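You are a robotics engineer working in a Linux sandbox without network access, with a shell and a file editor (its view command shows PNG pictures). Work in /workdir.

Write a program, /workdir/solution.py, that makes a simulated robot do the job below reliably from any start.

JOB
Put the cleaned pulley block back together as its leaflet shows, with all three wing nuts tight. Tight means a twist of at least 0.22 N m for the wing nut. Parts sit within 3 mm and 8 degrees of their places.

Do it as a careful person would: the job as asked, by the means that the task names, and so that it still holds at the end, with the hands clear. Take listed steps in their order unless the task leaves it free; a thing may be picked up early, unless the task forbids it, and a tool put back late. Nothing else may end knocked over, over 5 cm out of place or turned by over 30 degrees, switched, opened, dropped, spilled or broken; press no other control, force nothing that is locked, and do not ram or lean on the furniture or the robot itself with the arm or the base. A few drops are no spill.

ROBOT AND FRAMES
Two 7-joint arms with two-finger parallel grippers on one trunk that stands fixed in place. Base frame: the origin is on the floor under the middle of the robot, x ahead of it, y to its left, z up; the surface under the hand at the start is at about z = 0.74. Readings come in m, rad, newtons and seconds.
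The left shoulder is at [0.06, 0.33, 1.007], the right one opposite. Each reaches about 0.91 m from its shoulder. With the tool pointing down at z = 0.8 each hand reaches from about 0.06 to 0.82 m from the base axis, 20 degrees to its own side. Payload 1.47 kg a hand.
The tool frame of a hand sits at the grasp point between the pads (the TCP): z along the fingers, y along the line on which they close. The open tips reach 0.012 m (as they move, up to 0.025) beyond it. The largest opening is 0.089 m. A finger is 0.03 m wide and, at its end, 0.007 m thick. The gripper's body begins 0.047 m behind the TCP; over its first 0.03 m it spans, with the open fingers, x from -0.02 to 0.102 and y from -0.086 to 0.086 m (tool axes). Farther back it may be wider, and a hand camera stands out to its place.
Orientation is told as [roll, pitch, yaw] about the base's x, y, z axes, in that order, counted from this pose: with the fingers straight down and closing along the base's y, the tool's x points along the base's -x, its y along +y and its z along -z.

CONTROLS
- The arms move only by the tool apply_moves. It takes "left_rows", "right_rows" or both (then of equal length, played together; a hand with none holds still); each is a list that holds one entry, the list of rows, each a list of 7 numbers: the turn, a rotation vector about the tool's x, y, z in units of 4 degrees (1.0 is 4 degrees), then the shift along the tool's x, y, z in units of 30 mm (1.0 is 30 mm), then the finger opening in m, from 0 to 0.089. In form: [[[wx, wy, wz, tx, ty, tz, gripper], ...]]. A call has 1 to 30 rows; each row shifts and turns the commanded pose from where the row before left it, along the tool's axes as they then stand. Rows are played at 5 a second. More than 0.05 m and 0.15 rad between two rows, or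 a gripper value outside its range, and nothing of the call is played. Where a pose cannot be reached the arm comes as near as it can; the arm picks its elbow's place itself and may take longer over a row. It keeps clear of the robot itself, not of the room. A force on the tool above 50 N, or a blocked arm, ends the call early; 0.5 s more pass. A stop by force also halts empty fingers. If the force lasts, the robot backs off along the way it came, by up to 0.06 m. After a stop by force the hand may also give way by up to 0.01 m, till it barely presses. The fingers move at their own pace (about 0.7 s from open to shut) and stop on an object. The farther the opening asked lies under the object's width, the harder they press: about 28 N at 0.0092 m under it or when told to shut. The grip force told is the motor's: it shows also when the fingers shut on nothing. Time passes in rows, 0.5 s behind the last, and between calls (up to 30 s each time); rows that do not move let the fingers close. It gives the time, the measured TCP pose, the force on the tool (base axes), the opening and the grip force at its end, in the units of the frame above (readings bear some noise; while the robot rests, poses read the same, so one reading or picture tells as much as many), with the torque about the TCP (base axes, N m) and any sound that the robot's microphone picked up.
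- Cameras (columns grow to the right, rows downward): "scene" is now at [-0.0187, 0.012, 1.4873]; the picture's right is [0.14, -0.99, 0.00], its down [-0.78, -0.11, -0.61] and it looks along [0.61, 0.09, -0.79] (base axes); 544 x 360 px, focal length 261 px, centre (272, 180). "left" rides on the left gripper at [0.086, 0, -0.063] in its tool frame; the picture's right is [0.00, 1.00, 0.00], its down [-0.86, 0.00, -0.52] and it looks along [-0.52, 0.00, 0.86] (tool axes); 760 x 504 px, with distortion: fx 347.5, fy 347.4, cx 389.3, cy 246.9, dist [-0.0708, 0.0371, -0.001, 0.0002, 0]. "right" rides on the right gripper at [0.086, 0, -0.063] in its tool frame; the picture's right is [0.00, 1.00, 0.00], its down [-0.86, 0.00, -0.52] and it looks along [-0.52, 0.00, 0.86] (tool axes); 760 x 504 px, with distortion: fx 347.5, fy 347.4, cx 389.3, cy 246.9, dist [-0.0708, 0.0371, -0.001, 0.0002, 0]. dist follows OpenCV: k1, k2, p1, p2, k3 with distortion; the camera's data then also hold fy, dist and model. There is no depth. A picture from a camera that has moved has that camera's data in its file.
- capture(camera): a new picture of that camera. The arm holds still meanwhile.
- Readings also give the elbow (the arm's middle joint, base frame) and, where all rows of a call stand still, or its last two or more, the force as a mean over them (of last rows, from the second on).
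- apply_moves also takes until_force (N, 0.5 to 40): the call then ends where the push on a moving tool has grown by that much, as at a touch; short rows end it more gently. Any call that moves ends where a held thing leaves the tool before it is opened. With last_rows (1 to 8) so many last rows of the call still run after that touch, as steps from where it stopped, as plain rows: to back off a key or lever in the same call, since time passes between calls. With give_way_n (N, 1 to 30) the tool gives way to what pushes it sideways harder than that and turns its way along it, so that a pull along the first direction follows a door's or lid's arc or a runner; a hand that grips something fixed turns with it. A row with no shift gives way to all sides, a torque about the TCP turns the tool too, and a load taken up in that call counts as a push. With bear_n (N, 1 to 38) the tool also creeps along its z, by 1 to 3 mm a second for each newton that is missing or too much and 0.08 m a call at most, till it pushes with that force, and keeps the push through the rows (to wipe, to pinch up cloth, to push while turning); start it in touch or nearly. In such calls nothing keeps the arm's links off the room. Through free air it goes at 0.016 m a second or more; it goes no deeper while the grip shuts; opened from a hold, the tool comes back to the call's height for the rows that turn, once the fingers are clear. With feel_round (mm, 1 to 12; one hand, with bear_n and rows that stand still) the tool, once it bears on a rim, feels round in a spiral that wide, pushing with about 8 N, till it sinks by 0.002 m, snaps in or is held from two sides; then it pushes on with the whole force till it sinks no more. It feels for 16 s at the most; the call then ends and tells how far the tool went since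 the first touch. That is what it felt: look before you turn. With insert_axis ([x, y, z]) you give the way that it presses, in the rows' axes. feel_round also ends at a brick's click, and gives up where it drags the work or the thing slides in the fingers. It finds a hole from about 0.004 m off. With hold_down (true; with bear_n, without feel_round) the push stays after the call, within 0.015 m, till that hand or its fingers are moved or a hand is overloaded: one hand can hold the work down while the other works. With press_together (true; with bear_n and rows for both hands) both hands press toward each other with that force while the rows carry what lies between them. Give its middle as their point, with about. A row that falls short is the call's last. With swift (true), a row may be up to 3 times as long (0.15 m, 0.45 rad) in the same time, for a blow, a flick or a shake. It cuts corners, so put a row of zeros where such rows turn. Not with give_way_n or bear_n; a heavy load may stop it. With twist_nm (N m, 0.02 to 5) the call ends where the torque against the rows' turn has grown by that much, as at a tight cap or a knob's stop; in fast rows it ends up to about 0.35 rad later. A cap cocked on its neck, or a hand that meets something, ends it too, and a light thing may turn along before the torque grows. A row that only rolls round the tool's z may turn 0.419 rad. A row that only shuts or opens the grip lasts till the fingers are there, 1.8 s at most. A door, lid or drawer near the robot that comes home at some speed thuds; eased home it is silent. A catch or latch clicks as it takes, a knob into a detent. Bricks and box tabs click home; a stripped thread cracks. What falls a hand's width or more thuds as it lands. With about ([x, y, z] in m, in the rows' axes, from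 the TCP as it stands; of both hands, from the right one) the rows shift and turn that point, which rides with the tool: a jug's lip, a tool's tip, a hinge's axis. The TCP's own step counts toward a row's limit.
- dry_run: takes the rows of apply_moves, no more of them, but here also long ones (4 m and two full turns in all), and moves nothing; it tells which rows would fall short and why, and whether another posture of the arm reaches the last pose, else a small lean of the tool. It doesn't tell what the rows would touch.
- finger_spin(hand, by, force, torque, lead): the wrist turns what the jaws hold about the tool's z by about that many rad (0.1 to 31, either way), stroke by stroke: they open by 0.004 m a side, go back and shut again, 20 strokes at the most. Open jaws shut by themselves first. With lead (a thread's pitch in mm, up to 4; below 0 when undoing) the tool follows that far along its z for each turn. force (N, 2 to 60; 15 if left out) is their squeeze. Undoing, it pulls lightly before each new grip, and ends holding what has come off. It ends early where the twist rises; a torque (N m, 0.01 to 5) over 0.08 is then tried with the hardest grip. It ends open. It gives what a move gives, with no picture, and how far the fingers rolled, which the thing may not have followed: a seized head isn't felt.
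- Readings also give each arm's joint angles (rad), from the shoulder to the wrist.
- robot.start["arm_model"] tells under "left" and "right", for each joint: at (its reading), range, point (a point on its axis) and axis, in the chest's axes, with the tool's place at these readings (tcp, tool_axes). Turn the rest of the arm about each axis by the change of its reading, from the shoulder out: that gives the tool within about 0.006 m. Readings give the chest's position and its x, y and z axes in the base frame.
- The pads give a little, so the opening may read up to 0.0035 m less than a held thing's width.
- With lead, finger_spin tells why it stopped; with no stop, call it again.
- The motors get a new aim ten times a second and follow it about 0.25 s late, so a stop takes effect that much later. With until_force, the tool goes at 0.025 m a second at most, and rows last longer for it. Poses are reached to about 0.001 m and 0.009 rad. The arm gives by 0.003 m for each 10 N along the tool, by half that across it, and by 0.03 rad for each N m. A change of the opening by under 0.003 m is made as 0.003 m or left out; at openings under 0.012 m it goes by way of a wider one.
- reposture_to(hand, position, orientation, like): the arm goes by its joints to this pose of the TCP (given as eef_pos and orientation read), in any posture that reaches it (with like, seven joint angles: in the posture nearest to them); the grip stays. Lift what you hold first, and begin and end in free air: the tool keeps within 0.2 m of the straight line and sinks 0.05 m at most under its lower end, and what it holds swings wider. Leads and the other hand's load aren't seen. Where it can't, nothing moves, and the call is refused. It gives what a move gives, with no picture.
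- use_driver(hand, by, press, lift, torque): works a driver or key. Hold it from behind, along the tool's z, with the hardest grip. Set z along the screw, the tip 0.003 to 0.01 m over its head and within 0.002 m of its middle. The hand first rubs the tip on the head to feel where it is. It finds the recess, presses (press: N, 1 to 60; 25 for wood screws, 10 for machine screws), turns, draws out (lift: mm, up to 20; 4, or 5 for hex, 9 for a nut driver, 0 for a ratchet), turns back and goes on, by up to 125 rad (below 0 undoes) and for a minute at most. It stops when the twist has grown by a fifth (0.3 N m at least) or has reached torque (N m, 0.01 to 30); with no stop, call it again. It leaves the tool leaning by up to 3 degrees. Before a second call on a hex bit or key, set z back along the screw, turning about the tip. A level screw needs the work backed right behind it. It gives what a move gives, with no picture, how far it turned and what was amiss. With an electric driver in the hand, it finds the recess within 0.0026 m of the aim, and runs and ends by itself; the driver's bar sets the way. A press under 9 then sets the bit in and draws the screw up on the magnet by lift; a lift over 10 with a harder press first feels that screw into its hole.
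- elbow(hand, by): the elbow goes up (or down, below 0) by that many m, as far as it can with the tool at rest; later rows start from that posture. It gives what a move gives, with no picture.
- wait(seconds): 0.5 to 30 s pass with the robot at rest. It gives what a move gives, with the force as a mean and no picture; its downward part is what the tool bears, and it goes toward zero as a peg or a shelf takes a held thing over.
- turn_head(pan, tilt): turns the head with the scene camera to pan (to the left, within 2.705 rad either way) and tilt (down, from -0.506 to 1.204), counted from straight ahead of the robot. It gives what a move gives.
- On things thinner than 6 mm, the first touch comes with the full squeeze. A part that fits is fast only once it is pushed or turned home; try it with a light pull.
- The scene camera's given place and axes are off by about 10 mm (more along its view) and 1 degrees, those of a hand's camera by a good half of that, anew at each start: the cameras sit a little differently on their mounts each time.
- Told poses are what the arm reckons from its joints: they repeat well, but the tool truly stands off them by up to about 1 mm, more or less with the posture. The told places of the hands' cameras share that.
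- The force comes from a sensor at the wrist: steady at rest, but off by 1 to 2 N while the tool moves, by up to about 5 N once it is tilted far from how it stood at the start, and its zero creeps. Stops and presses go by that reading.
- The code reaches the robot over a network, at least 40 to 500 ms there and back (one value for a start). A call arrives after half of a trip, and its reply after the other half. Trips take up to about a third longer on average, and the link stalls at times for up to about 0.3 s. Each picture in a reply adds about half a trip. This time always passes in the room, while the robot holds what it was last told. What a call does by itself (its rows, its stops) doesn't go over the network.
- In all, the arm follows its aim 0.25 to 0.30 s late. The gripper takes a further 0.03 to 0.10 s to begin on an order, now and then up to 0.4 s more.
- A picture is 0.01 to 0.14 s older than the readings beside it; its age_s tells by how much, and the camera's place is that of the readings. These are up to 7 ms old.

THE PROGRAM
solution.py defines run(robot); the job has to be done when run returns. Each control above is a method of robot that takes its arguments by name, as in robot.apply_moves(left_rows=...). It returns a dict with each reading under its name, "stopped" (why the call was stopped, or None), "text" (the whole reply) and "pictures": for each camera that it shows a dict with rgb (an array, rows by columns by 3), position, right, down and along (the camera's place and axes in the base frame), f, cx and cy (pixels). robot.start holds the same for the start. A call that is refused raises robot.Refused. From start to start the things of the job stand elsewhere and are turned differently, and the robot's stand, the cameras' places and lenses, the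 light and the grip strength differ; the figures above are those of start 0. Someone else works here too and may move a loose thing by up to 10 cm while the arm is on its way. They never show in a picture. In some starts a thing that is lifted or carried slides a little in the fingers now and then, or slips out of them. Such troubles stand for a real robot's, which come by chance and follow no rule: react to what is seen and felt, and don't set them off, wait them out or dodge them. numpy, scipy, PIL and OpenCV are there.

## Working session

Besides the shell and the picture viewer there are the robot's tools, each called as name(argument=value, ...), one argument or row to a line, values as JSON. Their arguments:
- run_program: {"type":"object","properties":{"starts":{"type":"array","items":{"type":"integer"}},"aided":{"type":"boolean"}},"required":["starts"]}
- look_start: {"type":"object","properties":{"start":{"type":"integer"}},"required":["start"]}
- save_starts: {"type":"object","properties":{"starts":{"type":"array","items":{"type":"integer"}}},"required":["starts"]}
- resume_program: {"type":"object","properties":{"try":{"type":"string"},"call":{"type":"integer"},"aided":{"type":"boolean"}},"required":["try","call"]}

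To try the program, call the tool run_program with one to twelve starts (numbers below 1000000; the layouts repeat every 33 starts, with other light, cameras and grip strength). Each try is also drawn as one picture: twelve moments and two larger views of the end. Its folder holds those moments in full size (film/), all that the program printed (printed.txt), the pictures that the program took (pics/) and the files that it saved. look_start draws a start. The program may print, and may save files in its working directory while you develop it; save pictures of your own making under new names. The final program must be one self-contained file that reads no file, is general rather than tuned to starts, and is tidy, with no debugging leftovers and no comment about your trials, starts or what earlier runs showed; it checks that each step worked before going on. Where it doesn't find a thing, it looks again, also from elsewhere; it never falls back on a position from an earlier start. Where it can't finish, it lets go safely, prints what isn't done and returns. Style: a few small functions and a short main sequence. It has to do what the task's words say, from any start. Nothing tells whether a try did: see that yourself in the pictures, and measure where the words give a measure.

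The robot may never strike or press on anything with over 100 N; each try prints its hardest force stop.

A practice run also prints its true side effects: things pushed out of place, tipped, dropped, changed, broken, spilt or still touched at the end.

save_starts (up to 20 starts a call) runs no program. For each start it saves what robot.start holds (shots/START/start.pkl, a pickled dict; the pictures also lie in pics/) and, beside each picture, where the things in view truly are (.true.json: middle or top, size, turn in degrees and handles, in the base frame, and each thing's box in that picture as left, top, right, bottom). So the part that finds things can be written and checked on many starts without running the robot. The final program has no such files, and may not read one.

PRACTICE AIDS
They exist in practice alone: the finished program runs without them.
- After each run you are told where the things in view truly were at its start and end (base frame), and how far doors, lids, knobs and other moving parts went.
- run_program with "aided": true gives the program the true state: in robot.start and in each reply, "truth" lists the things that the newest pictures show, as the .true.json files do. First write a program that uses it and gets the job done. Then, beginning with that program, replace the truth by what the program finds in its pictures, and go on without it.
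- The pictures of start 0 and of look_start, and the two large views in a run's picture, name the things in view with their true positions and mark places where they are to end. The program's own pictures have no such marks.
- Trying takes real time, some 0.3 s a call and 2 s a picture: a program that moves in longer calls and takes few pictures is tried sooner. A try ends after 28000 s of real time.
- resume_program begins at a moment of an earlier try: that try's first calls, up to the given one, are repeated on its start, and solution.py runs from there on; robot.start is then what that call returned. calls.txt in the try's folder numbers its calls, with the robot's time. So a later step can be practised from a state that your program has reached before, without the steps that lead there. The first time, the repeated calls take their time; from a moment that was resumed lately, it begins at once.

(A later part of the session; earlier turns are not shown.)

```bash
cd /workdir && ls && wc -l src/*.py lib.py solution.py && cat solution.py && cat lib.py && cat src/a_parts.py
```

```text
__pycache__
cal0.py
cam.py
dev.py
exp1.py
lg
lib.py
m0.npy
meas.py
meas2.py
ov.py
pics
rect.py
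runs
sheet.py
shots
solution.py
src
start0
t1.py
t10.py
t11.py
t12.py
t2.py
t3.py
t4.py
t5.py
t6.py
t7.py
t8.py
t9.py
tab.py
tab2.py
tdet.out
tdet.py
v
  132 src/a_parts.py
  188 src/b_vision.py
  180 src/c_arm.py
  133 src/d_bench.py
  367 src/e_job.py
   78 lib.py
   10 solution.py
 1088 total
import sys; sys.path.insert(0,'/workdir')
from lib import *
def run(robot):
    spy=Spy(robot);job=Job(spy)
    try:
        job.survey(*SWEEPS[0]);save_state(job,spy,'survey')
        job.persist(job.set_up_block);save_state(job,spy,'block')
        for step in LEAFLET:
            job.fit(*step);save_state(job,spy,step[0].name)
    except Trouble as t: print('FAILED',t)
"""dev loader"""
import glob,pickle,json,time,sys,os
_log=[print]
def LOG(*a): _log[0](*a)
for _f in sorted(glob.glob('/workdir/src/*.py')): exec(compile(open(_f).read(),_f,'exec'))
np.set_printoptions(precision=2,suppress=True,linewidth=200)
NM={'red pinned cheek plate':CHEEK,'grooved sheave':SHEAVE,'brass bush':BUSH,'tall black spacer':SPACER,'short silver collar':COLLAR,'yellow hook':HOOK,'grey middle plate':MIDDLE,'red cover plate':COVER,'wide washer':WASHER,'wing nut':NUT}
def truth_things(s):
    T={}
    for c in('scene','left','right'):
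        for t in json.load(open(f'/workdir/shots/{s}/pics/000_{c}.true.json'))['things']: T[(t['name'],*t['centre'])]=t
    out=[]
    for t in T.values():
        k=NM[t['name']];yaw=np.radians(t['yaw']);p=np.r_[t['centre'][:2],k.lies_at,yaw]
        if k is HOOK: p[:3]+=heading(yaw)*0.0335;p[3]=yaw+np.pi
        if k is MIDDLE: p[:3]-=heading(yaw)*0.0315
        if k is WASHER: p[3]=yaw+np.pi/2
        out.append(Thing(k,p,1))
    return out
class Spy:
    def __init__(s,robot):
        s.robot=robot;s.start=robot.start;s.Refused=robot.Refused;s.n=0;s.f=open('log.txt','w');s.pics=open('pics.pkl','wb');s.np=0;s.last=robot.start;_log[0]=s.say
    def say(s,*a): print(f'[{s.n}]',*a,file=s.f,flush=True)
    def __getattr__(s,name):
        fn=getattr(s.robot,name)
        def call(**kw):
            s.n+=1;r=fn(**kw)
            if name=='capture':
                p=dict(r['pictures'][kw['camera']]);p['png']=cv2.imencode('.png',p.pop('rgb')[...,::-1])[1];p.update(hand=kw['camera'],n=s.n,read={k:v for k,v in s.last.items() if k not in('pictures','truth')},truth=r.get('truth'))
                pickle.dump(p,s.pics);s.pics.flush();s.say('   pic',s.np);s.np+=1
            elif name!='dry_run':
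                s.last=r;h='left' if 'left_rows' in kw or kw.get('hand')=='left' else 'right'
                rows=kw.get(h+'_rows');o={k:v for k,v in kw.items() if 'rows' not in k}
                s.say('   ',name[:5],h[0],len(rows[0]) if rows else '',o or '',r[h+'_eef_pos'],np.degrees(r[h+'_orientation']).round(1).tolist(),'F',r[h+'_force'],'M',r[h+'_moment'],'w',r[h+'_grip_width'],r[h+'_grip_force'],'q',np.round(r[h+'_joint angles'],2).tolist(),'t',r['time_s'],(r["stopped"] or "")[:75],*[f'{k}={v}' for k,v in r.items() if 'sound' in k or 'microph' in k or 'heard' in k])
            return r
        return call
def pics(run):
    out=[];f=open((glob.glob(f'/workdir/runs/{run}/pics.pkl')+glob.glob(f'/workdir/runs/{run}*/pics.pkl'))[0],'rb')
    while True:
        try: p=pickle.load(f)
        except EOFError: return out
        out.append(p)
def rgb(p):
    if 'rgb' not in p: p['rgb']=cv2.imdecode(p['png'],1)[...,::-1].copy()
    return p['rgb']
def sheet(ims,cols,out='/workdir/v/a.png',scale=1):
    ims=[cv2.resize(i,None,fx=scale,fy=scale,interpolation=cv2.INTER_AREA) for i in ims]
    while len(ims)%cols: ims.append(np.zeros_like(ims[0]))
    cv2.imwrite(out,np.vstack([np.hstack(ims[i:i+cols]) for i in range(0,len(ims),cols)])[...,::-1])
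def overlay(im,v,kind,pose,size=300,h=30):
    pts,_=kind.rim(turn_z(-pose[3])@(v.eye-pose[:3]));uv=v.project(placed(pts,pose));c=np.round(uv.mean(0)).astype(int)
    h=int(max(h,np.abs(uv-c).max()+8));sc=size/2/h
    im=cv2.warpAffine(im,np.array([[sc,0,-(c[0]-h)*sc],[0,sc,-(c[1]-h)*sc]]),(size,size),flags=cv2.INTER_CUBIC)
    for q in (uv-c+h)*sc: cv2.circle(im,tuple(np.round(q).astype(int)),1,(0,255,0),-1)
    return im
def mm(p): return np.round(np.r_[p[:3]*1e3,np.degrees(p[3:])],2)
class Fake:
    def __init__(s,start): s.start=start
def mkview(p,mount=np.zeros(6),slack=8*MM):
    rgb(p);a=Arm(Fake(p['read']),p['hand']);a.mount=mount;return a.view(p,slack)

class _P(pickle.Pickler):
    def persistent_id(s,o):
        if isinstance(o,Kind): return ('kind',[k for k,v in globals().items() if v is o and k.isupper()][0])
        if isinstance(o,Spy): return ('robot',)
def save_state(job,spy,tag=''):
    import zlib,io
    os.makedirs('st',exist_ok=True);f=io.BytesIO();tg=job.bench.tall_gaps;job.bench.tall_gaps=None;_P(f).dump(job);job.bench.tall_gaps=tg
    open(f'st/{spy.n}.pkl','wb').write(zlib.compress(f.getvalue()));spy.say('STATE',tag,'t',spy.last['time_s'])
def load_state(spy,run,n):
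    import zlib,io
    class U(pickle.Unpickler):
        def persistent_load(s,p): return globals()[p[1]] if p[0]=='kind' else spy
    job=U(io.BytesIO(zlib.decompress(open((glob.glob(f'/workdir/runs/{run}/st/{n}.pkl')+glob.glob(f'/workdir/runs/{run}*/st/{n}.pkl'))[0],'rb').read()))).load()
    B=job.bench;tall=cv2.morphologyEx((~B.bare).astype(np.uint8),cv2.MORPH_OPEN,disc(0.04))>0
    B.tall_gaps=distance_transform_edt(~(tall&(XS>0.4)))*CELL
    if spy: spy.n=n
    return job
"""Puts the pulley block together as its leaflet shows and tightens the three wing nuts.

Lengths are in metres, except the sizes in the parts list, which are in millimetres.
A pose of a part is (x, y, height of its underside, yaw).
"""
from copy import copy
from dataclasses import dataclass
from itertools import combinations, product

import cv2
import numpy as np
from numpy.lib.stride_tricks import sliding_window_view
from scipy.ndimage import distance_transform_edt, map_coordinates
from scipy.optimize import least_squares
from scipy.spatial.transform import Rotation

MM = 0.001
TABLE = 0.74
PIN_PITCH = 55 * MM
PIN_HEIGHT = 60 * MM


class Trouble(Exception):
    """A step has not worked."""


def heading(yaw):
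    return np.array([np.cos(yaw), np.sin(yaw), 0.0])


def turn_z(yaw):
    return np.column_stack([heading(yaw), heading(yaw + np.pi / 2), [0, 0, 1]])


def wrap(angle, period=2 * np.pi):
    return (angle + period / 2) % period - period / 2


def placed(points, pose):
    return points @ turn_z(pose[3]).T + pose[:3]


def raised(pose, by):
    return pose + by * np.eye(len(pose))[2]


def apart(a, b):
    return np.hypot(a[0] - b[0], a[1] - b[1])


# ---------------------------------------------------------------- the parts

def outline(discs):
    """Evenly spaced points on the convex hull of discs (x, y, radius), and their normals."""
    discs = np.array(discs, float) * MM
    angles = np.linspace(0, 2 * np.pi, 721)
    normals = np.column_stack([np.cos(angles), np.sin(angles)])
    outer = discs[np.argmax(normals @ discs[:, :2].T + discs[:, 2], axis=1)]
    points = outer[:, :2] + normals * outer[:, 2:]
    run = np.r_[0, np.cumsum(np.linalg.norm(np.diff(points, axis=0), axis=1))]
    at = np.linspace(0, run[-1], int(np.clip(run[-1] / (1.5 * MM), 28, 110)), endpoint=False)
    return [np.column_stack([np.interp(at, run, c) for c in a.T]) for a in (points, normals)]


class Kind:
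    """A kind of part: how it looks from above and where the fingers take it.

    solids: (discs, lowest height that shows its colour, top); holes: (x, radius, top).
    symmetry: the turn after which it looks the same, 0 if it is round.
    lies_at: height of its underside over the table; tips: of the fingertips over its underside.
    """

    def __init__(self, name, colour, solids, holes=(), symmetry=0.0, width=0, tips=1.5, grip_at=0,
                 lies_at=0):
        self.name, self.colour, self.symmetry = name, colour, symmetry
        self.width, self.tips, self.grip_at = width * MM, tips * MM, grip_at * MM
        self.lies_at = TABLE + lies_at * MM
        self.outlines = [outline(discs) for discs, _, _ in solids]
        self.top, self.sure = solids[0][2] * MM, 0.6 if symmetry else 0.8
        self.radius = max(np.linalg.norm(xy, axis=1).max() for xy, _ in self.outlines)
        self.area = sum(cv2.contourArea(xy.astype(np.float32)) for xy, _ in self.outlines)
        edges = []
        for (xy, normals), (_, low, top) in zip(self.outlines, solids):
            outside = [(xy @ n.T - (p * n).sum(1)).max(1) > 0.2 * MM
                       for p, n in self.outlines if p is not xy]
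            edge = np.c_[xy, normals, np.tile([low * MM, top * MM], (len(xy), 1))]
            edges.append(edge[np.all(outside + [np.ones(len(xy))], axis=0)])
        for x, radius, top in holes:
            xy, normals = outline([(x, 0, radius)])
            edges.append(np.c_[xy, -normals, np.full(xy.shape, top * MM)])
        self.edges = np.vstack(edges)

    def rim(self, eye):
        """The points of the outline that show from eye (in the part's axes), and their normals."""
        xy, normals, heights = np.hsplit(self.edges, 3)
        facing = ((eye[:2] - xy) * normals).sum(1) > 0
        return np.c_[xy, np.where(facing, *heights.T)], np.pad(normals, ((0, 0), (0, 1)))


RHOMBUS = [(-55, 0, 13.75), (0, 0, 29.75), (55, 0, 13.75)]
HOOK_BOW = [(11, 0, 5.3), (20.6, 0, 5.4), (42.3, -15.7, 7.3), (51, -17.7, 7.7), (61.5, -15.7, 7.8),
            (68.1, -9.3, 8), (70.5, 0, 8), (68.6, 9, 7), (63.1, 16.5, 5.8), (54.8, 19.7, 4.8),
            (46.5, 19.7, 4.2), (41, 19.8, 2.5)]

CHEEK = Kind("cheek plate", "red", [(RHOMBUS, 0.5, 5)], symmetry=np.pi, width=12, tips=22)
PINS = Kind("pins", "grey", [([(x, 0, 3.1)], 60, 60) for x in (0, -55, 55)], symmetry=np.pi)
COLLAR = Kind("collar", "grey", [([(0, 0, 9.7)], 12, 12)], [(0, 4.6, 12)], width=20)
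SPACER = Kind("spacer", "black", [([(0, 0, 7.9)], 0, 18)], width=16)
BUSH = Kind("bush", "yellow", [([(0, 0, 9.4)], 0, 18)], width=19)
SHEAVE = Kind("sheave", "grey", [([(0, 0, 27.6)], 2, 17)], [(0, 10, 17)], width=56)
HOOK = Kind("hook", "yellow", [([(0, 0, 12)], 0, 16)] + [
    (pair, 8, 8) for pair in zip(HOOK_BOW, HOOK_BOW[1:])], [(0, 4.5, 16)], symmetry=2 * np.pi,
    width=24)
MIDDLE = Kind("middle plate", "grey", [([(0, 0, 29.9), (82, 0, 10.8)], 4, 4)],
              [(0, 6.4, 4), (55, 4.5, 4), (82, 5.4, 4)], symmetry=2 * np.pi, width=60, tips=-2.5,
              grip_at=9, lies_at=14)
COVER = Kind("cover plate", "red", [(RHOMBUS, 0.5, 5)], [(-55, 4.5, 5), (0, 6.4, 5), (55, 4.5, 5)],
             symmetry=np.pi, width=60, tips=-2.5, lies_at=14)
WASHER = Kind("washer", "grey", [([(0, 0, 10.9)], 2, 2)], [(0, 4.6, 2)], width=22, tips=-3,
              lies_at=15)
NUT = Kind("wing nut", "grey", [([(0, 0, 6.3)], 9, 9)] + [
    ([(9 * s, 0, 1.7), (15 * s, 0, 1.7)], 16.5, 16.5) for s in (-1, 1)], [(0, 4, 9)],
    symmetry=np.pi, width=15)
KINDS = [CHEEK, COLLAR, SPACER, BUSH, SHEAVE, HOOK, MIDDLE, COVER, WASHER, NUT]


@dataclass(eq=False)
class Thing:
    kind: Kind
    pose: np.ndarray
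    score: float = 0.0
```

```bash
cd /workdir && cat src/b_vision.py
```

```text
# ---------------------------------------------------------------- seeing

def colour_layers(rgb):
    """How red, yellow, grey and black each pixel is: 0 on bare wood, about 1 or more on a part."""
    image = cv2.GaussianBlur(rgb.astype(np.float32), (0, 0), 0.7) + 1
    small = cv2.resize(image, None, fx=1 / 8, fy=1 / 8, interpolation=cv2.INTER_AREA)
    hue, light = np.log(small[..., [0, 2]] / small[..., [1]]), small.mean(2)
    warm = (np.abs(hue - [0.14, -0.27]) < [0.16, 0.2]).all(2) & (light > 0.6 * np.median(light))
    warm |= warm.sum() < 50
    wood = np.linalg.norm(hue - np.median(hue[warm], axis=0), axis=2) < 0.08
    wood = (wood & (light > 0.55 * np.median(light[warm])))[..., None].astype(np.float32)
    local = cv2.GaussianBlur(small * wood, (0, 0), 5) + 1e-3 * np.median(small[warm], axis=0)
    local /= cv2.GaussianBlur(wood, (0, 0), 5)[..., None] + 1e-3
    r, g, b = np.moveaxis(image / cv2.resize(local, image.shape[1::-1]), 2, 0)
    return {"red": (r - g) / 0.35, "yellow": (g - b) / 0.3, "grey": (b - r) / 0.22,
            "black": (0.7 - r) / 0.35}


class View:
    """A hand camera's picture; mount corrects the camera's told place and axes."""

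    def __init__(self, picture, mount):
        self.layers = colour_layers(picture["rgb"])
        axes = np.column_stack([picture[k] for k in ("right", "down", "along")])
        self.told_axes = Rotation.from_matrix(axes).as_matrix()
        self.told_eye = np.array(picture["position"])
        self.focal = np.array([picture["f"], picture.get("fy", picture["f"])])
        self.middle = np.array([picture["cx"], picture["cy"]])
        self.distortion = picture.get("dist", np.zeros(5))
        self.layers["clear"] = np.pad(np.ones(np.array(picture["rgb"].shape[:2]) - 6, np.float32), 3)
        self.remount(mount)

    def remount(self, mount):
        self.eye = self.told_eye + self.told_axes @ mount[:3]
        self.axes = self.told_axes @ Rotation.from_rotvec(mount[3:]).as_matrix()

    def project(self, points):
        local = (points - self.eye) @ self.axes
        x, y = (np.clip(local[..., i] / np.maximum(local[..., 2], MM), -2, 2) for i in (0, 1))
        k1, k2, p1, p2, k3 = self.distortion
        r = x * x + y * y
        bulge = 1 + r * (k1 + r * (k2 + r * k3))
        return np.stack([x * bulge + 2 * p1 * x * y + p2 * (r + 2 * x * x),
                         y * bulge + 2 * p2 * x * y + p1 * (r + 2 * y * y)],
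                        -1) * self.focal + self.middle

    def slide(self, points, z):
        """Where the lines of sight through points meet the height z."""
        return self.eye + (points - self.eye) * (z - self.eye[2]) / (points[..., 2:] - self.eye[2])

    def hide(self, points):
        """Marks what lies behind a convex body as not seen."""
        hull = cv2.convexHull(self.project(points).astype(np.int32))
        cv2.fillConvexPoly(self.layers["clear"], hull, 0)

    def without(self, things):
        """The same view with these things masked."""
        view = copy(self)
        view.layers = {**self.layers, "clear": self.layers["clear"].copy()}
        for thing in things:
            for xy, normals in thing.kind.outlines:
                ring = np.pad(xy + 2 * MM * normals, ((0, 0), (0, 1)))
                view.hide(placed(np.vstack([ring, ring + [0, 0, thing.kind.top]]), thing.pose))
        return view

    def sample(self, points, *names):
        """The named layers where a grid of points shows."""
        pixels = self.project(points).astype(np.float32)
        return [cv2.remap(self.layers[name], pixels, None, cv2.INTER_LINEAR) for name in names]


def level_grid(xs, ys, z):
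    return np.stack(np.meshgrid(xs, ys, z), -1)[:, :, 0]


def match(view, kind, pose, reach, turn=np.pi):
    """The pose within reach and turn at which the picture's edges run most like the part's."""
    cell = np.clip(kind.radius / 40, 0.6 * MM, 2 * MM) if kind is not PINS else 0.5 * MM
    steps, half, top = int(reach / cell), int((kind.radius + 0.03) / cell), pose[2] + kind.top
    span = np.arange(-half - steps, half + steps + 1) * cell
    layer, clear = view.sample(level_grid(pose[0] + span, pose[1] + span, top), kind.colour, "clear")
    slope = np.stack(np.gradient(cv2.GaussianBlur(layer, (0, 0), 0.8))[::-1])
    slope *= (cv2.erode(clear, np.ones((3, 3))) > 0.99) / np.hypot(np.hypot(*slope), 0.07)
    windows = sliding_window_view(slope, (2 * steps + 1,) * 2, axis=(1, 2))
    step = 1.5 * cell / kind.radius
    count = int(min(turn, kind.symmetry / 2) / step + 0.5)
    fits = []
    for yaw in pose[3] + step * np.arange(-count, count + 1):
        points, normals = kind.rim(turn_z(-yaw) @ (view.eye - pose[:3]))
        points = view.slide(placed(points, np.r_[pose[:3], yaw]), top)[:, :2] - pose[:2]
        column, row = (np.round(points / cell).astype(int) + half).clip(0, 2 * half).T
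        inward = (-turn_z(yaw) @ normals.T)[:2].astype(np.float32) / len(points)
        _, score, _, at = cv2.minMaxLoc(np.tensordot(inward, windows[:, row, column]))
        fits.append(Thing(kind, np.r_[pose[:2] + (np.array(at) - steps) * cell, pose[2], yaw], score))
    return max(fits, key=lambda thing: thing.score)


def find_edges(view, kind, pose, reach):
    """Looks within reach pixels for the part's outline.

    Returns the share of its visible length that was found, and a function that gives the
    distances in pixels between these edges and the outline at any pose.
    """
    points, normals = kind.rim(turn_z(-pose[3]) @ (view.eye - pose[:3]))
    pixels = view.project(placed(points, pose))
    along = view.project(placed(points + np.cross([0, 0, 1e-4], normals), pose)) - pixels
    out = along[:, ::-1] * [-1, 1] / np.linalg.norm(along, axis=1, keepdims=True)
    steps = np.arange(-reach - 1, reach + 1.01, 0.125)
    lines = (pixels[:, None] + steps[:, None] * out[:, None]).T[::-1]
    profile = map_coordinates(view.layers[kind.colour], lines, order=1, mode="nearest").T
    visible = map_coordinates(view.layers["clear"], lines, order=0).min(0) > 0
    fall = profile[:, :-16] - profile[:, 16:]
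    at = fall.argmax(1)
    found = visible & (fall.max(1) > 0.12) & (at > 0) & (at < fall.shape[1] - 1)
    edges = pixels + steps[at + 8, None] * out

    def misses(other):
        return ((view.project(placed(points[found], other)) - edges[found]) * out[found]).sum(1)

    return found.sum() / max(visible.sum(), 0.3 * len(points)), misses


def refine(views, kind, pose, free=2, reaches=(5, 2.5)):
    """Fits the outline to the edges in all views, by its yaw and its first free coordinates.

    The score is the share of the outline that agrees.
    """
    ways = np.diag([1, 1, 1, 1 / kind.radius])[[*range(free)] + [3] * bool(kind.symmetry)] * MM
    for reach in reaches:
        shares, misses = zip(*(find_edges(view, kind, pose, reach) for view in views))
        if min(shares) < 0.15:
            return Thing(kind, pose, 0.0)
        fit = least_squares(lambda x: np.concatenate([f(pose + x @ ways) for f in misses]),
                            np.zeros(len(ways)), loss="cauchy", f_scale=reach / 5)
        pose = pose + fit.x @ ways
    return Thing(kind, pose, np.mean(shares) * np.mean(np.abs(fit.fun) < 1))


def solve_mount(views, poses):
    """The camera's mounting error and the cheek plate's pose that fit all these views of it.

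    poses holds where each view, as mounted so far, shows the plate.
    """
    found = [find_edges(view, CHEEK, pose, 2.5)[1] for view, pose in zip(views, poses)]

    def plate(x):
        return np.insert(poses[0][[0, 1, 3]] + x[6:9] * MM, 2, TABLE)

    def misses(x):
        for view in views:
            view.remount(x[:6] * MM)
        return np.concatenate([f(plate(x)) for f in found]) + x[9]

    fit = least_squares(misses, least_squares(misses, np.zeros(10)).x, loss="cauchy", f_scale=0.4)
    if np.median(np.abs(fit.fun)) > 0.6:
        raise Trouble("the views of the cheek plate disagree")
    return fit.x[:6] * MM, plate(fit.x)


def patch(view, colour, point, radius):
    span = np.linspace(-radius, radius, 9)
    return view.sample(level_grid(point[0] + span, point[1] + span, point[2]), colour)[0]


def plausible(view, thing):
    """Tells apart the things that have much the same outline."""
    top = thing.pose[:3] + [0, 0, thing.kind.top]
    if thing.kind in (CHEEK, COVER):
        pinned = match(view, PINS, np.r_[view.slide(top, TABLE + CHEEK.top)[:2], TABLE, thing.pose[3]],
                       6 * MM, 0.1).score > 0.5
        return pinned == (thing.kind is CHEEK)
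    if thing.kind in (COLLAR, WASHER):
        return (patch(view, "black", top, 2 * MM).max() > 0.9) == (thing.kind is COLLAR)
    return thing.kind is not SPACER or patch(view, "grey", top, 5 * MM).mean() > 0.15


def locate(view, kind, near, reach=0.015):
    """The part that a close view shows near a pose, on its rack or on the table, or None."""
    fits = []
    for z in {kind.lies_at, TABLE}:
        guess = view.slide(raised(near, kind.top)[:3], z + kind.top)
        rough = match(view, kind, np.r_[guess[:2], z, near[3]], reach)
        fine = refine([view], kind, rough.pose)
        LOG("locate", kind.name, z, round(rough.score, 2), round(fine.score, 2), mm(fine.pose), plausible(view, fine))
        if rough.score > kind.sure and (fine.score > 0.55 or kind.symmetry) and plausible(view, fine):
            fits.append(Thing(kind, fine.pose, rough.score + fine.score + 0.05 * (z == kind.lies_at)))
    return max(fits, key=lambda thing: thing.score, default=None)
```

```bash
cd /workdir && cat src/c_arm.py src/d_bench.py
```

```text
# ---------------------------------------------------------------- the arms

DOWNWARD = np.diag([-1.0, 1.0, -1.0])
CAMERA = np.array([0.086, 0.0, -0.063])
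CAMERA_AXES = np.array([[0, 1, 0], [-0.8557, 0, -0.5174], [-0.5174, 0, 0.8557]])
WIDE_OPEN = 0.088
FINGER_HALF_WIDTH = 0.011
TRAVEL_HEIGHT = 0.86


def tool_axes(pose):
    return Rotation.from_euler("yz", [pose[4], pose[3]]).as_matrix() @ DOWNWARD


def on_tool(points, pose):
    return points @ tool_axes(pose).T + pose[:3]


def tip_depth(opening):
    """How far the fingertips reach beyond the TCP; they swing on an arc."""
    return np.sqrt(0.0595 ** 2 - (opening / 2 - 0.0078) ** 2) - 0.034


def eased(start, goal, step=0.045):
    """Poses along a straight way, one a row, that start and end slowly."""
    change = goal - start
    size = max(np.linalg.norm(change[:3]) / step, np.abs(change[3:]).sum() / 0.135)
    shares = np.r_[0.3, 0.7, np.ones(max(int(size), 1) - 1), 0.7, 0.3]
    return start + np.outer(np.cumsum(shares) / shares.sum(), change)


class Arm:
    """An arm with its gripper and camera.

    Its pose is (x, y, z, yaw, lean) of the TCP; a lean turns the tool about the line on which the
    jaws close and lifts the camera. Yaw is not wrapped, as the wrist can't turn all the way round.
    """

    def __init__(self, robot, side):
        self.robot, self.side = robot, side
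        self.sign = 1 if side == "left" else -1
        self.shoulder = np.array(robot.start["chest position"]) + [0.06, 0.33 * self.sign, 0]
        self.mount, self.bias, self.opening = np.zeros(6), np.zeros(3), WIDE_OPEN
        self.hold = None
        self.read(robot.start)
        self.adopt_reading()

    def read(self, reply):
        self.axes = Rotation.from_euler("xyz", reply[f"{self.side}_orientation"]).as_matrix()
        self.axes = self.axes @ DOWNWARD
        self.place = reply[f"{self.side}_eef_pos"] + self.bias
        self.width = reply[f"{self.side}_grip_width"]
        self.squeeze = reply[f"{self.side}_grip_force"]
        self.force = np.array(reply[f"{self.side}_force"])
        self.moment = np.array(reply[f"{self.side}_moment"])
        self.joints = np.array(reply[f"{self.side}_joint angles"])
        self.stopped = reply.get("stopped")

    def measured(self):
        _, lean, yaw = Rotation.from_matrix(self.axes @ DOWNWARD).as_euler("xyz")
        return self.within_turn(np.r_[self.place, yaw, lean])

    def adopt_reading(self):
        self.pose, self.aim_axes = self.measured(), self.axes

    def facing(self, pose):
        """The yaw at which the wrist is in the middle of its range."""
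        return np.arctan2(*(pose[:2] - self.shoulder[:2])[::-1]) + self.sign * np.pi

    def within_turn(self, pose):
        return np.r_[pose[:3], self.facing(pose) + wrap(pose[3] - self.facing(pose)), pose[4]]

    def handiest(self, poses):
        """Of these poses, the one that turns the wrist least."""
        return min(map(self.within_turn, poses), key=lambda pose: abs(pose[3] - self.facing(pose)))

    def reaches(self, pose):
        along = tool_axes(pose)[:, 2]
        flange = pose[:3] - 0.2467 * along - self.shoulder
        depth = flange @ along
        stretch = np.hypot(np.sqrt(flange @ flange - depth ** 2) - 0.076, depth)
        return 0.24 < stretch < 0.643 and abs(pose[3] - self.facing(pose)) < np.radians(164)

    def above(self, pose):
        """The pose at travel height, drawn in as far as the arm's reach demands."""
        high = raised(pose, max(TRAVEL_HEIGHT - pose[2], 0))
        inward = np.r_[heading(self.facing(pose)), 0, 0]
        drawn = (high + inward * by for by in np.arange(0, 0.06, 0.005))
        return next(filter(self.reaches, drawn), high)

    def rows(self, poses):
        rows, place, axes = [], self.pose[:3], self.aim_axes
        for pose in poses:
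            turn = Rotation.from_matrix(axes.T @ tool_axes(pose)).as_rotvec() / np.radians(4)
            rows.append(np.r_[turn, axes.T @ (pose[:3] - place) / 0.03, self.opening].tolist())
            place, axes = pose[:3], tool_axes(pose)
        return rows

    def play(self, poses, **options):
        """Goes through poses, one a row, and keeps track of the pose that the arm aims at."""
        for part in np.split(poses, range(30, len(poses), 30)):
            way = np.vstack([self.pose, part])
            self.read(self.robot.apply_moves(**{f"{self.side}_rows": [self.rows(part)]}, **options))
            self.pose = way[-1]
            if self.stopped:
                way = np.linspace(way[:-1], way[1:], 100).reshape(-1, 5)
                off = (way - self.measured()) * [1, 1, 1, 0.05, 0.05]
                self.pose = way[np.argmin(np.linalg.norm(off, axis=1))]
            self.aim_axes = tool_axes(self.pose)
            askew = Rotation.from_matrix(self.axes @ self.aim_axes.T).as_rotvec()
            off = self.place - self.pose[:3]
            if np.linalg.norm(askew) > 0.03 or np.linalg.norm(off) > 0.004:
                self.adopt_reading()
            elif not self.stopped and np.array_equal(part[-1], poses[-1]):
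                self.pose = self.pose + 0.3 * np.r_[off, 0, 0]
                self.aim_axes = Rotation.from_rotvec(0.3 * askew).as_matrix() @ self.aim_axes
            if self.stopped:
                return

    def follow(self, poses):
        """Goes through poses in free air and makes sure of the last."""
        self.play(poses)
        if not self.stopped and np.linalg.norm(self.place - poses[-1][:3]) > 2 * MM:
            self.play(np.linspace(self.pose, poses[-1], 4)[1:])
        if self.stopped or np.linalg.norm(self.place - poses[-1][:3]) > 4 * MM:
            raise Trouble(f"the {self.side} arm has not got where it was sent")

    def move(self, *goals):
        self.follow(np.vstack([eased(a, b) for a, b in zip((self.pose, *goals), goals)
                               if b is goals[-1] or not np.allclose(a, b)] + [goals[-1]]))

    def lift_elbow(self):
        """Brings the elbow back over the line from shoulder to wrist, if it has wandered off."""
        if abs(self.joints[2]) > 1.0:
            self.move(raised(self.pose, max(0.95 - self.pose[2], 0)))
            facing = self.facing(self.pose)
            like = [np.pi - self.sign * facing, self.joints[1], 0, self.joints[3], 0,
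                    self.joints[5], self.sign * (self.pose[3] - facing)]
            try:
                self.read(self.robot.reposture_to(
                    hand=self.side, position=self.pose[:3].tolist(), like=like,
                    orientation=[0, self.pose[4], wrap(self.pose[3])]))
            except self.robot.Refused:
                return
            self.adopt_reading()

    def feel(self, goal, force, speed=0.015):
        """Moves slowly toward goal; tells whether the tool has touched something on the way."""
        count = int(np.linalg.norm(goal[:3] - self.pose[:3]) / (0.2 * speed)) + 1
        self.play(np.linspace(self.pose, goal, count + 1)[1:], until_force=force)
        return bool(self.stopped)

    def feel_round(self, force):
        """Bears down and feels round for the hole that the held part has missed."""
        self.read(self.robot.apply_moves(**{f"{self.side}_rows": [self.rows([self.pose] * 5)]},
                                         bear_n=force, feel_round=3, insert_axis=(-self.axes[2]).tolist()))
        self.adopt_reading()

    def grip(self, opening):
        self.opening = float(np.clip(opening, 0, WIDE_OPEN))
        self.play(np.array([self.pose] * 2))

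    def holds(self):
        return self.hold is not None and abs(self.width - self.hold.kind.width) < 3.5 * MM

    def view(self, picture=None, slack=2 * MM):
        """A picture of the hand's camera, with the fingers masked."""
        picture = picture or self.robot.capture(camera=self.side)["pictures"][self.side]
        view = View(picture, self.mount)
        error = view.told_eye - view.told_axes @ CAMERA_AXES @ CAMERA - self.place
        self.bias, self.place = self.bias + 0.3 * error, self.place + 0.3 * error
        inner, tip = self.width / 2 - slack, tip_depth(self.width) + slack
        for side in (1, -1):
            finger = [(x, side * y, z) for x in (-0.014 - slack, 0.014 + slack) for y, z in (
                (inner, tip), (inner + 0.008 + 2 * slack, tip), (inner, -0.05),
                (inner + 0.045, -0.04))]
            view.hide(on_tool(np.array(finger), self.measured()))
        return view


# ---------------------------------------------------------------- the bench

CELL = 2 * MM
RACK_PITCH = 55 * MM
XS, YS = np.arange(0.14, 1.0, CELL), np.arange(-0.6, 0.8, CELL)
GRID = level_grid(XS, YS, TABLE + 0.01)
COLOURS = ("red", "yellow", "grey", "black")
BODY = np.array([(x, side * y, z) for side in (1, -1) for x, y, z in (
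    (0.02, 0.04, 0.025), (-0.02, 0.04, 0.025), (0.02, 0.075, -0.05), (-0.02, 0.075, -0.05),
    (0.07, 0.05, -0.05), (0.11, 0.03, -0.05), (0.11, 0.03, -0.09), (-0.05, 0.03, -0.1),
    (0.06, 0.06, -0.2), (-0.06, 0.06, -0.2))])


def cells(points):
    return np.round((points[..., :2] - [XS[0], YS[0]]) / CELL).astype(np.int32)


def gap_at(gaps, points):
    column, row = np.moveaxis(cells(points).clip(0, [len(XS) - 1, len(YS) - 1]), -1, 0)
    return gaps[row, column]


def disc(radius):
    return cv2.getStructuringElement(cv2.MORPH_ELLIPSE, (2 * round(radius / CELL) + 1,) * 2)


def footprint(thing, margin):
    mask = np.zeros((len(YS), len(XS)), np.uint8)
    for xy, _ in thing.kind.outlines:
        cv2.fillConvexPoly(mask, cells(placed(np.pad(xy, ((0, 0), (0, 1))), thing.pose)), 1)
    return cv2.dilate(mask, disc(margin)) > 0


def recognise(view):
    """The parts that show well in a view."""
    clear, *layers = view.sample(GRID, "clear", *COLOURS)
    steep = np.linalg.norm(GRID[..., :2] - view.eye[:2], axis=2) < 1.25 * (view.eye[2] - TABLE)
    masks, things = (np.array(layers) > 0.55) & (clear > 0.99), []
    for colour, mask in zip(COLOURS, masks.astype(np.uint8)):
        mask = cv2.morphologyEx(mask, cv2.MORPH_CLOSE, np.ones((3, 3)))
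        count, labels, stats, centres = cv2.connectedComponentsWithStats(mask)
        for i in range(1, count):
            column, row = np.round(centres[i]).astype(int)
            area = stats[i, cv2.CC_STAT_AREA] * CELL ** 2
            kinds = [k for k in KINDS if k.colour == colour and 0.4 < area / k.area < 3]
            if not kinds or not steep[row, column]:
                continue
            blob = (labels == i).astype(np.uint8)
            around = cv2.dilate(blob, disc(6 * MM)) > cv2.dilate(blob, disc(2 * MM))
            if masks[:3].any(0)[around].mean() > 0.45 or clear[around].mean() < 0.8:
                continue
            fits = [match(view, k, np.r_[view.slide(GRID[row, column], k.lies_at + k.top)[:2],
                                         k.lies_at, 0], max(0.008, 0.6 * k.radius)) for k in kinds]
            fits = [fit for fit in fits if fit.score > fit.kind.sure and plausible(view, fit)]
            things += sorted(fits, key=lambda thing: thing.score)[-1:]
    return things


class Bench:
    """What is known of the table: loose parts, emptied racks, the block, and where it is bare."""

    def __init__(self):
        self.things, self.racks, self.stack = [], [], []
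        self.block, self.peg_yaw = None, 0.0
        self.bare = np.zeros((len(YS), len(XS)), bool)
        self.tall_gaps = np.zeros(self.bare.shape)

    def place_of(self, kind, pin, level):
        """The pose that a part has on the block."""
        spot = placed(np.array([pin * PIN_PITCH, 0, level * MM]), self.block)
        return np.r_[spot, self.block[3] + np.pi * (kind is MIDDLE)]

    def stacked(self):
        return [Thing(step[0], self.place_of(*step)) for step in self.stack]

    def chart(self, view):
        """Adds the bare wood that a view shows; whatever large patch is left counts as tall."""
        clear, *colours = view.sample(GRID, "clear", *COLOURS)
        wood = (clear > 0.99) & (np.max(colours, axis=0) < 0.45)
        self.bare |= cv2.morphologyEx(wood.astype(np.uint8), cv2.MORPH_OPEN, disc(4 * MM)) > 0
        tall = cv2.morphologyEx((~self.bare).astype(np.uint8), cv2.MORPH_OPEN, disc(0.04)) > 0
        self.tall_gaps = distance_transform_edt(~(tall & (XS > 0.4))) * CELL

    def note(self, view):
        """Takes in a view; of several sightings at one place the best and steepest counts."""
        view = view.without(self.stacked())
        self.chart(view)
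        for thing in recognise(view):
            thing.score -= 0.2 * apart(thing.pose, view.eye)
            if all(thing.score > rival.score for rival in self.near(thing)):
                self.enter(thing)
        washers = [thing.pose for thing in self.things if thing.kind is WASHER]
        for a, b in combinations(washers, 2):
            if abs(apart(a, b) - RACK_PITCH) < 5 * MM:
                self.peg_yaw = np.arctan2(*(a - b)[1::-1]) + np.pi / 2

    def near(self, thing):
        return [other for other in self.things if apart(other.pose, thing.pose) < 0.015]

    def enter(self, thing):
        self.things = [other for other in self.things if other not in self.near(thing)] + [thing]

    def remove(self, thing):
        self.things = [other for other in self.things if other is not thing]
        self.bare |= footprint(thing, 8 * MM)
        if thing.pose[2] == thing.kind.lies_at > TABLE:
            self.racks.append(Thing(thing.kind, raised(thing.pose, -thing.kind.top)))

    def clears(self, pose):
        """Whether a hand at pose keeps off the tall things, which are leaflets that lean back."""
        points = on_tool(BODY, pose)
        points[:, 0] -= 0.4 * (points[:, 2] - TABLE)
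        return ((gap_at(self.tall_gaps, points) > 0.004) | (points[:, 2] > TABLE + 0.29)).all()

    def gaps(self, floor, ignored=None):
        """The distance of each cell from whatever is unknown or stands higher than floor."""
        known, free = self.things + self.racks + self.stacked(), self.bare.copy()
        for thing in known:
            free |= footprint(thing, 0.014)
        for thing in known:
            if thing is not ignored and thing.pose[2] + thing.kind.top > floor:
                free &= ~footprint(thing, 0)
        return distance_transform_edt(free) * CELL

    def free_spot(self, points, yaws, near):
        """The pose near a place at which points have the most bare table around them."""
        gaps = self.gaps(TABLE)
        spots = np.array([(x, y, TABLE, yaw) for x in np.arange(0.3, 0.58, 0.01)
                          for y in np.arange(-0.15, 0.151, 0.01) + near[1] for yaw in yaws])
        return max(spots, key=lambda spot: min(gap_at(gaps, placed(points, spot)).min(), 0.06)
                   - 0.05 * apart(spot, near))
```

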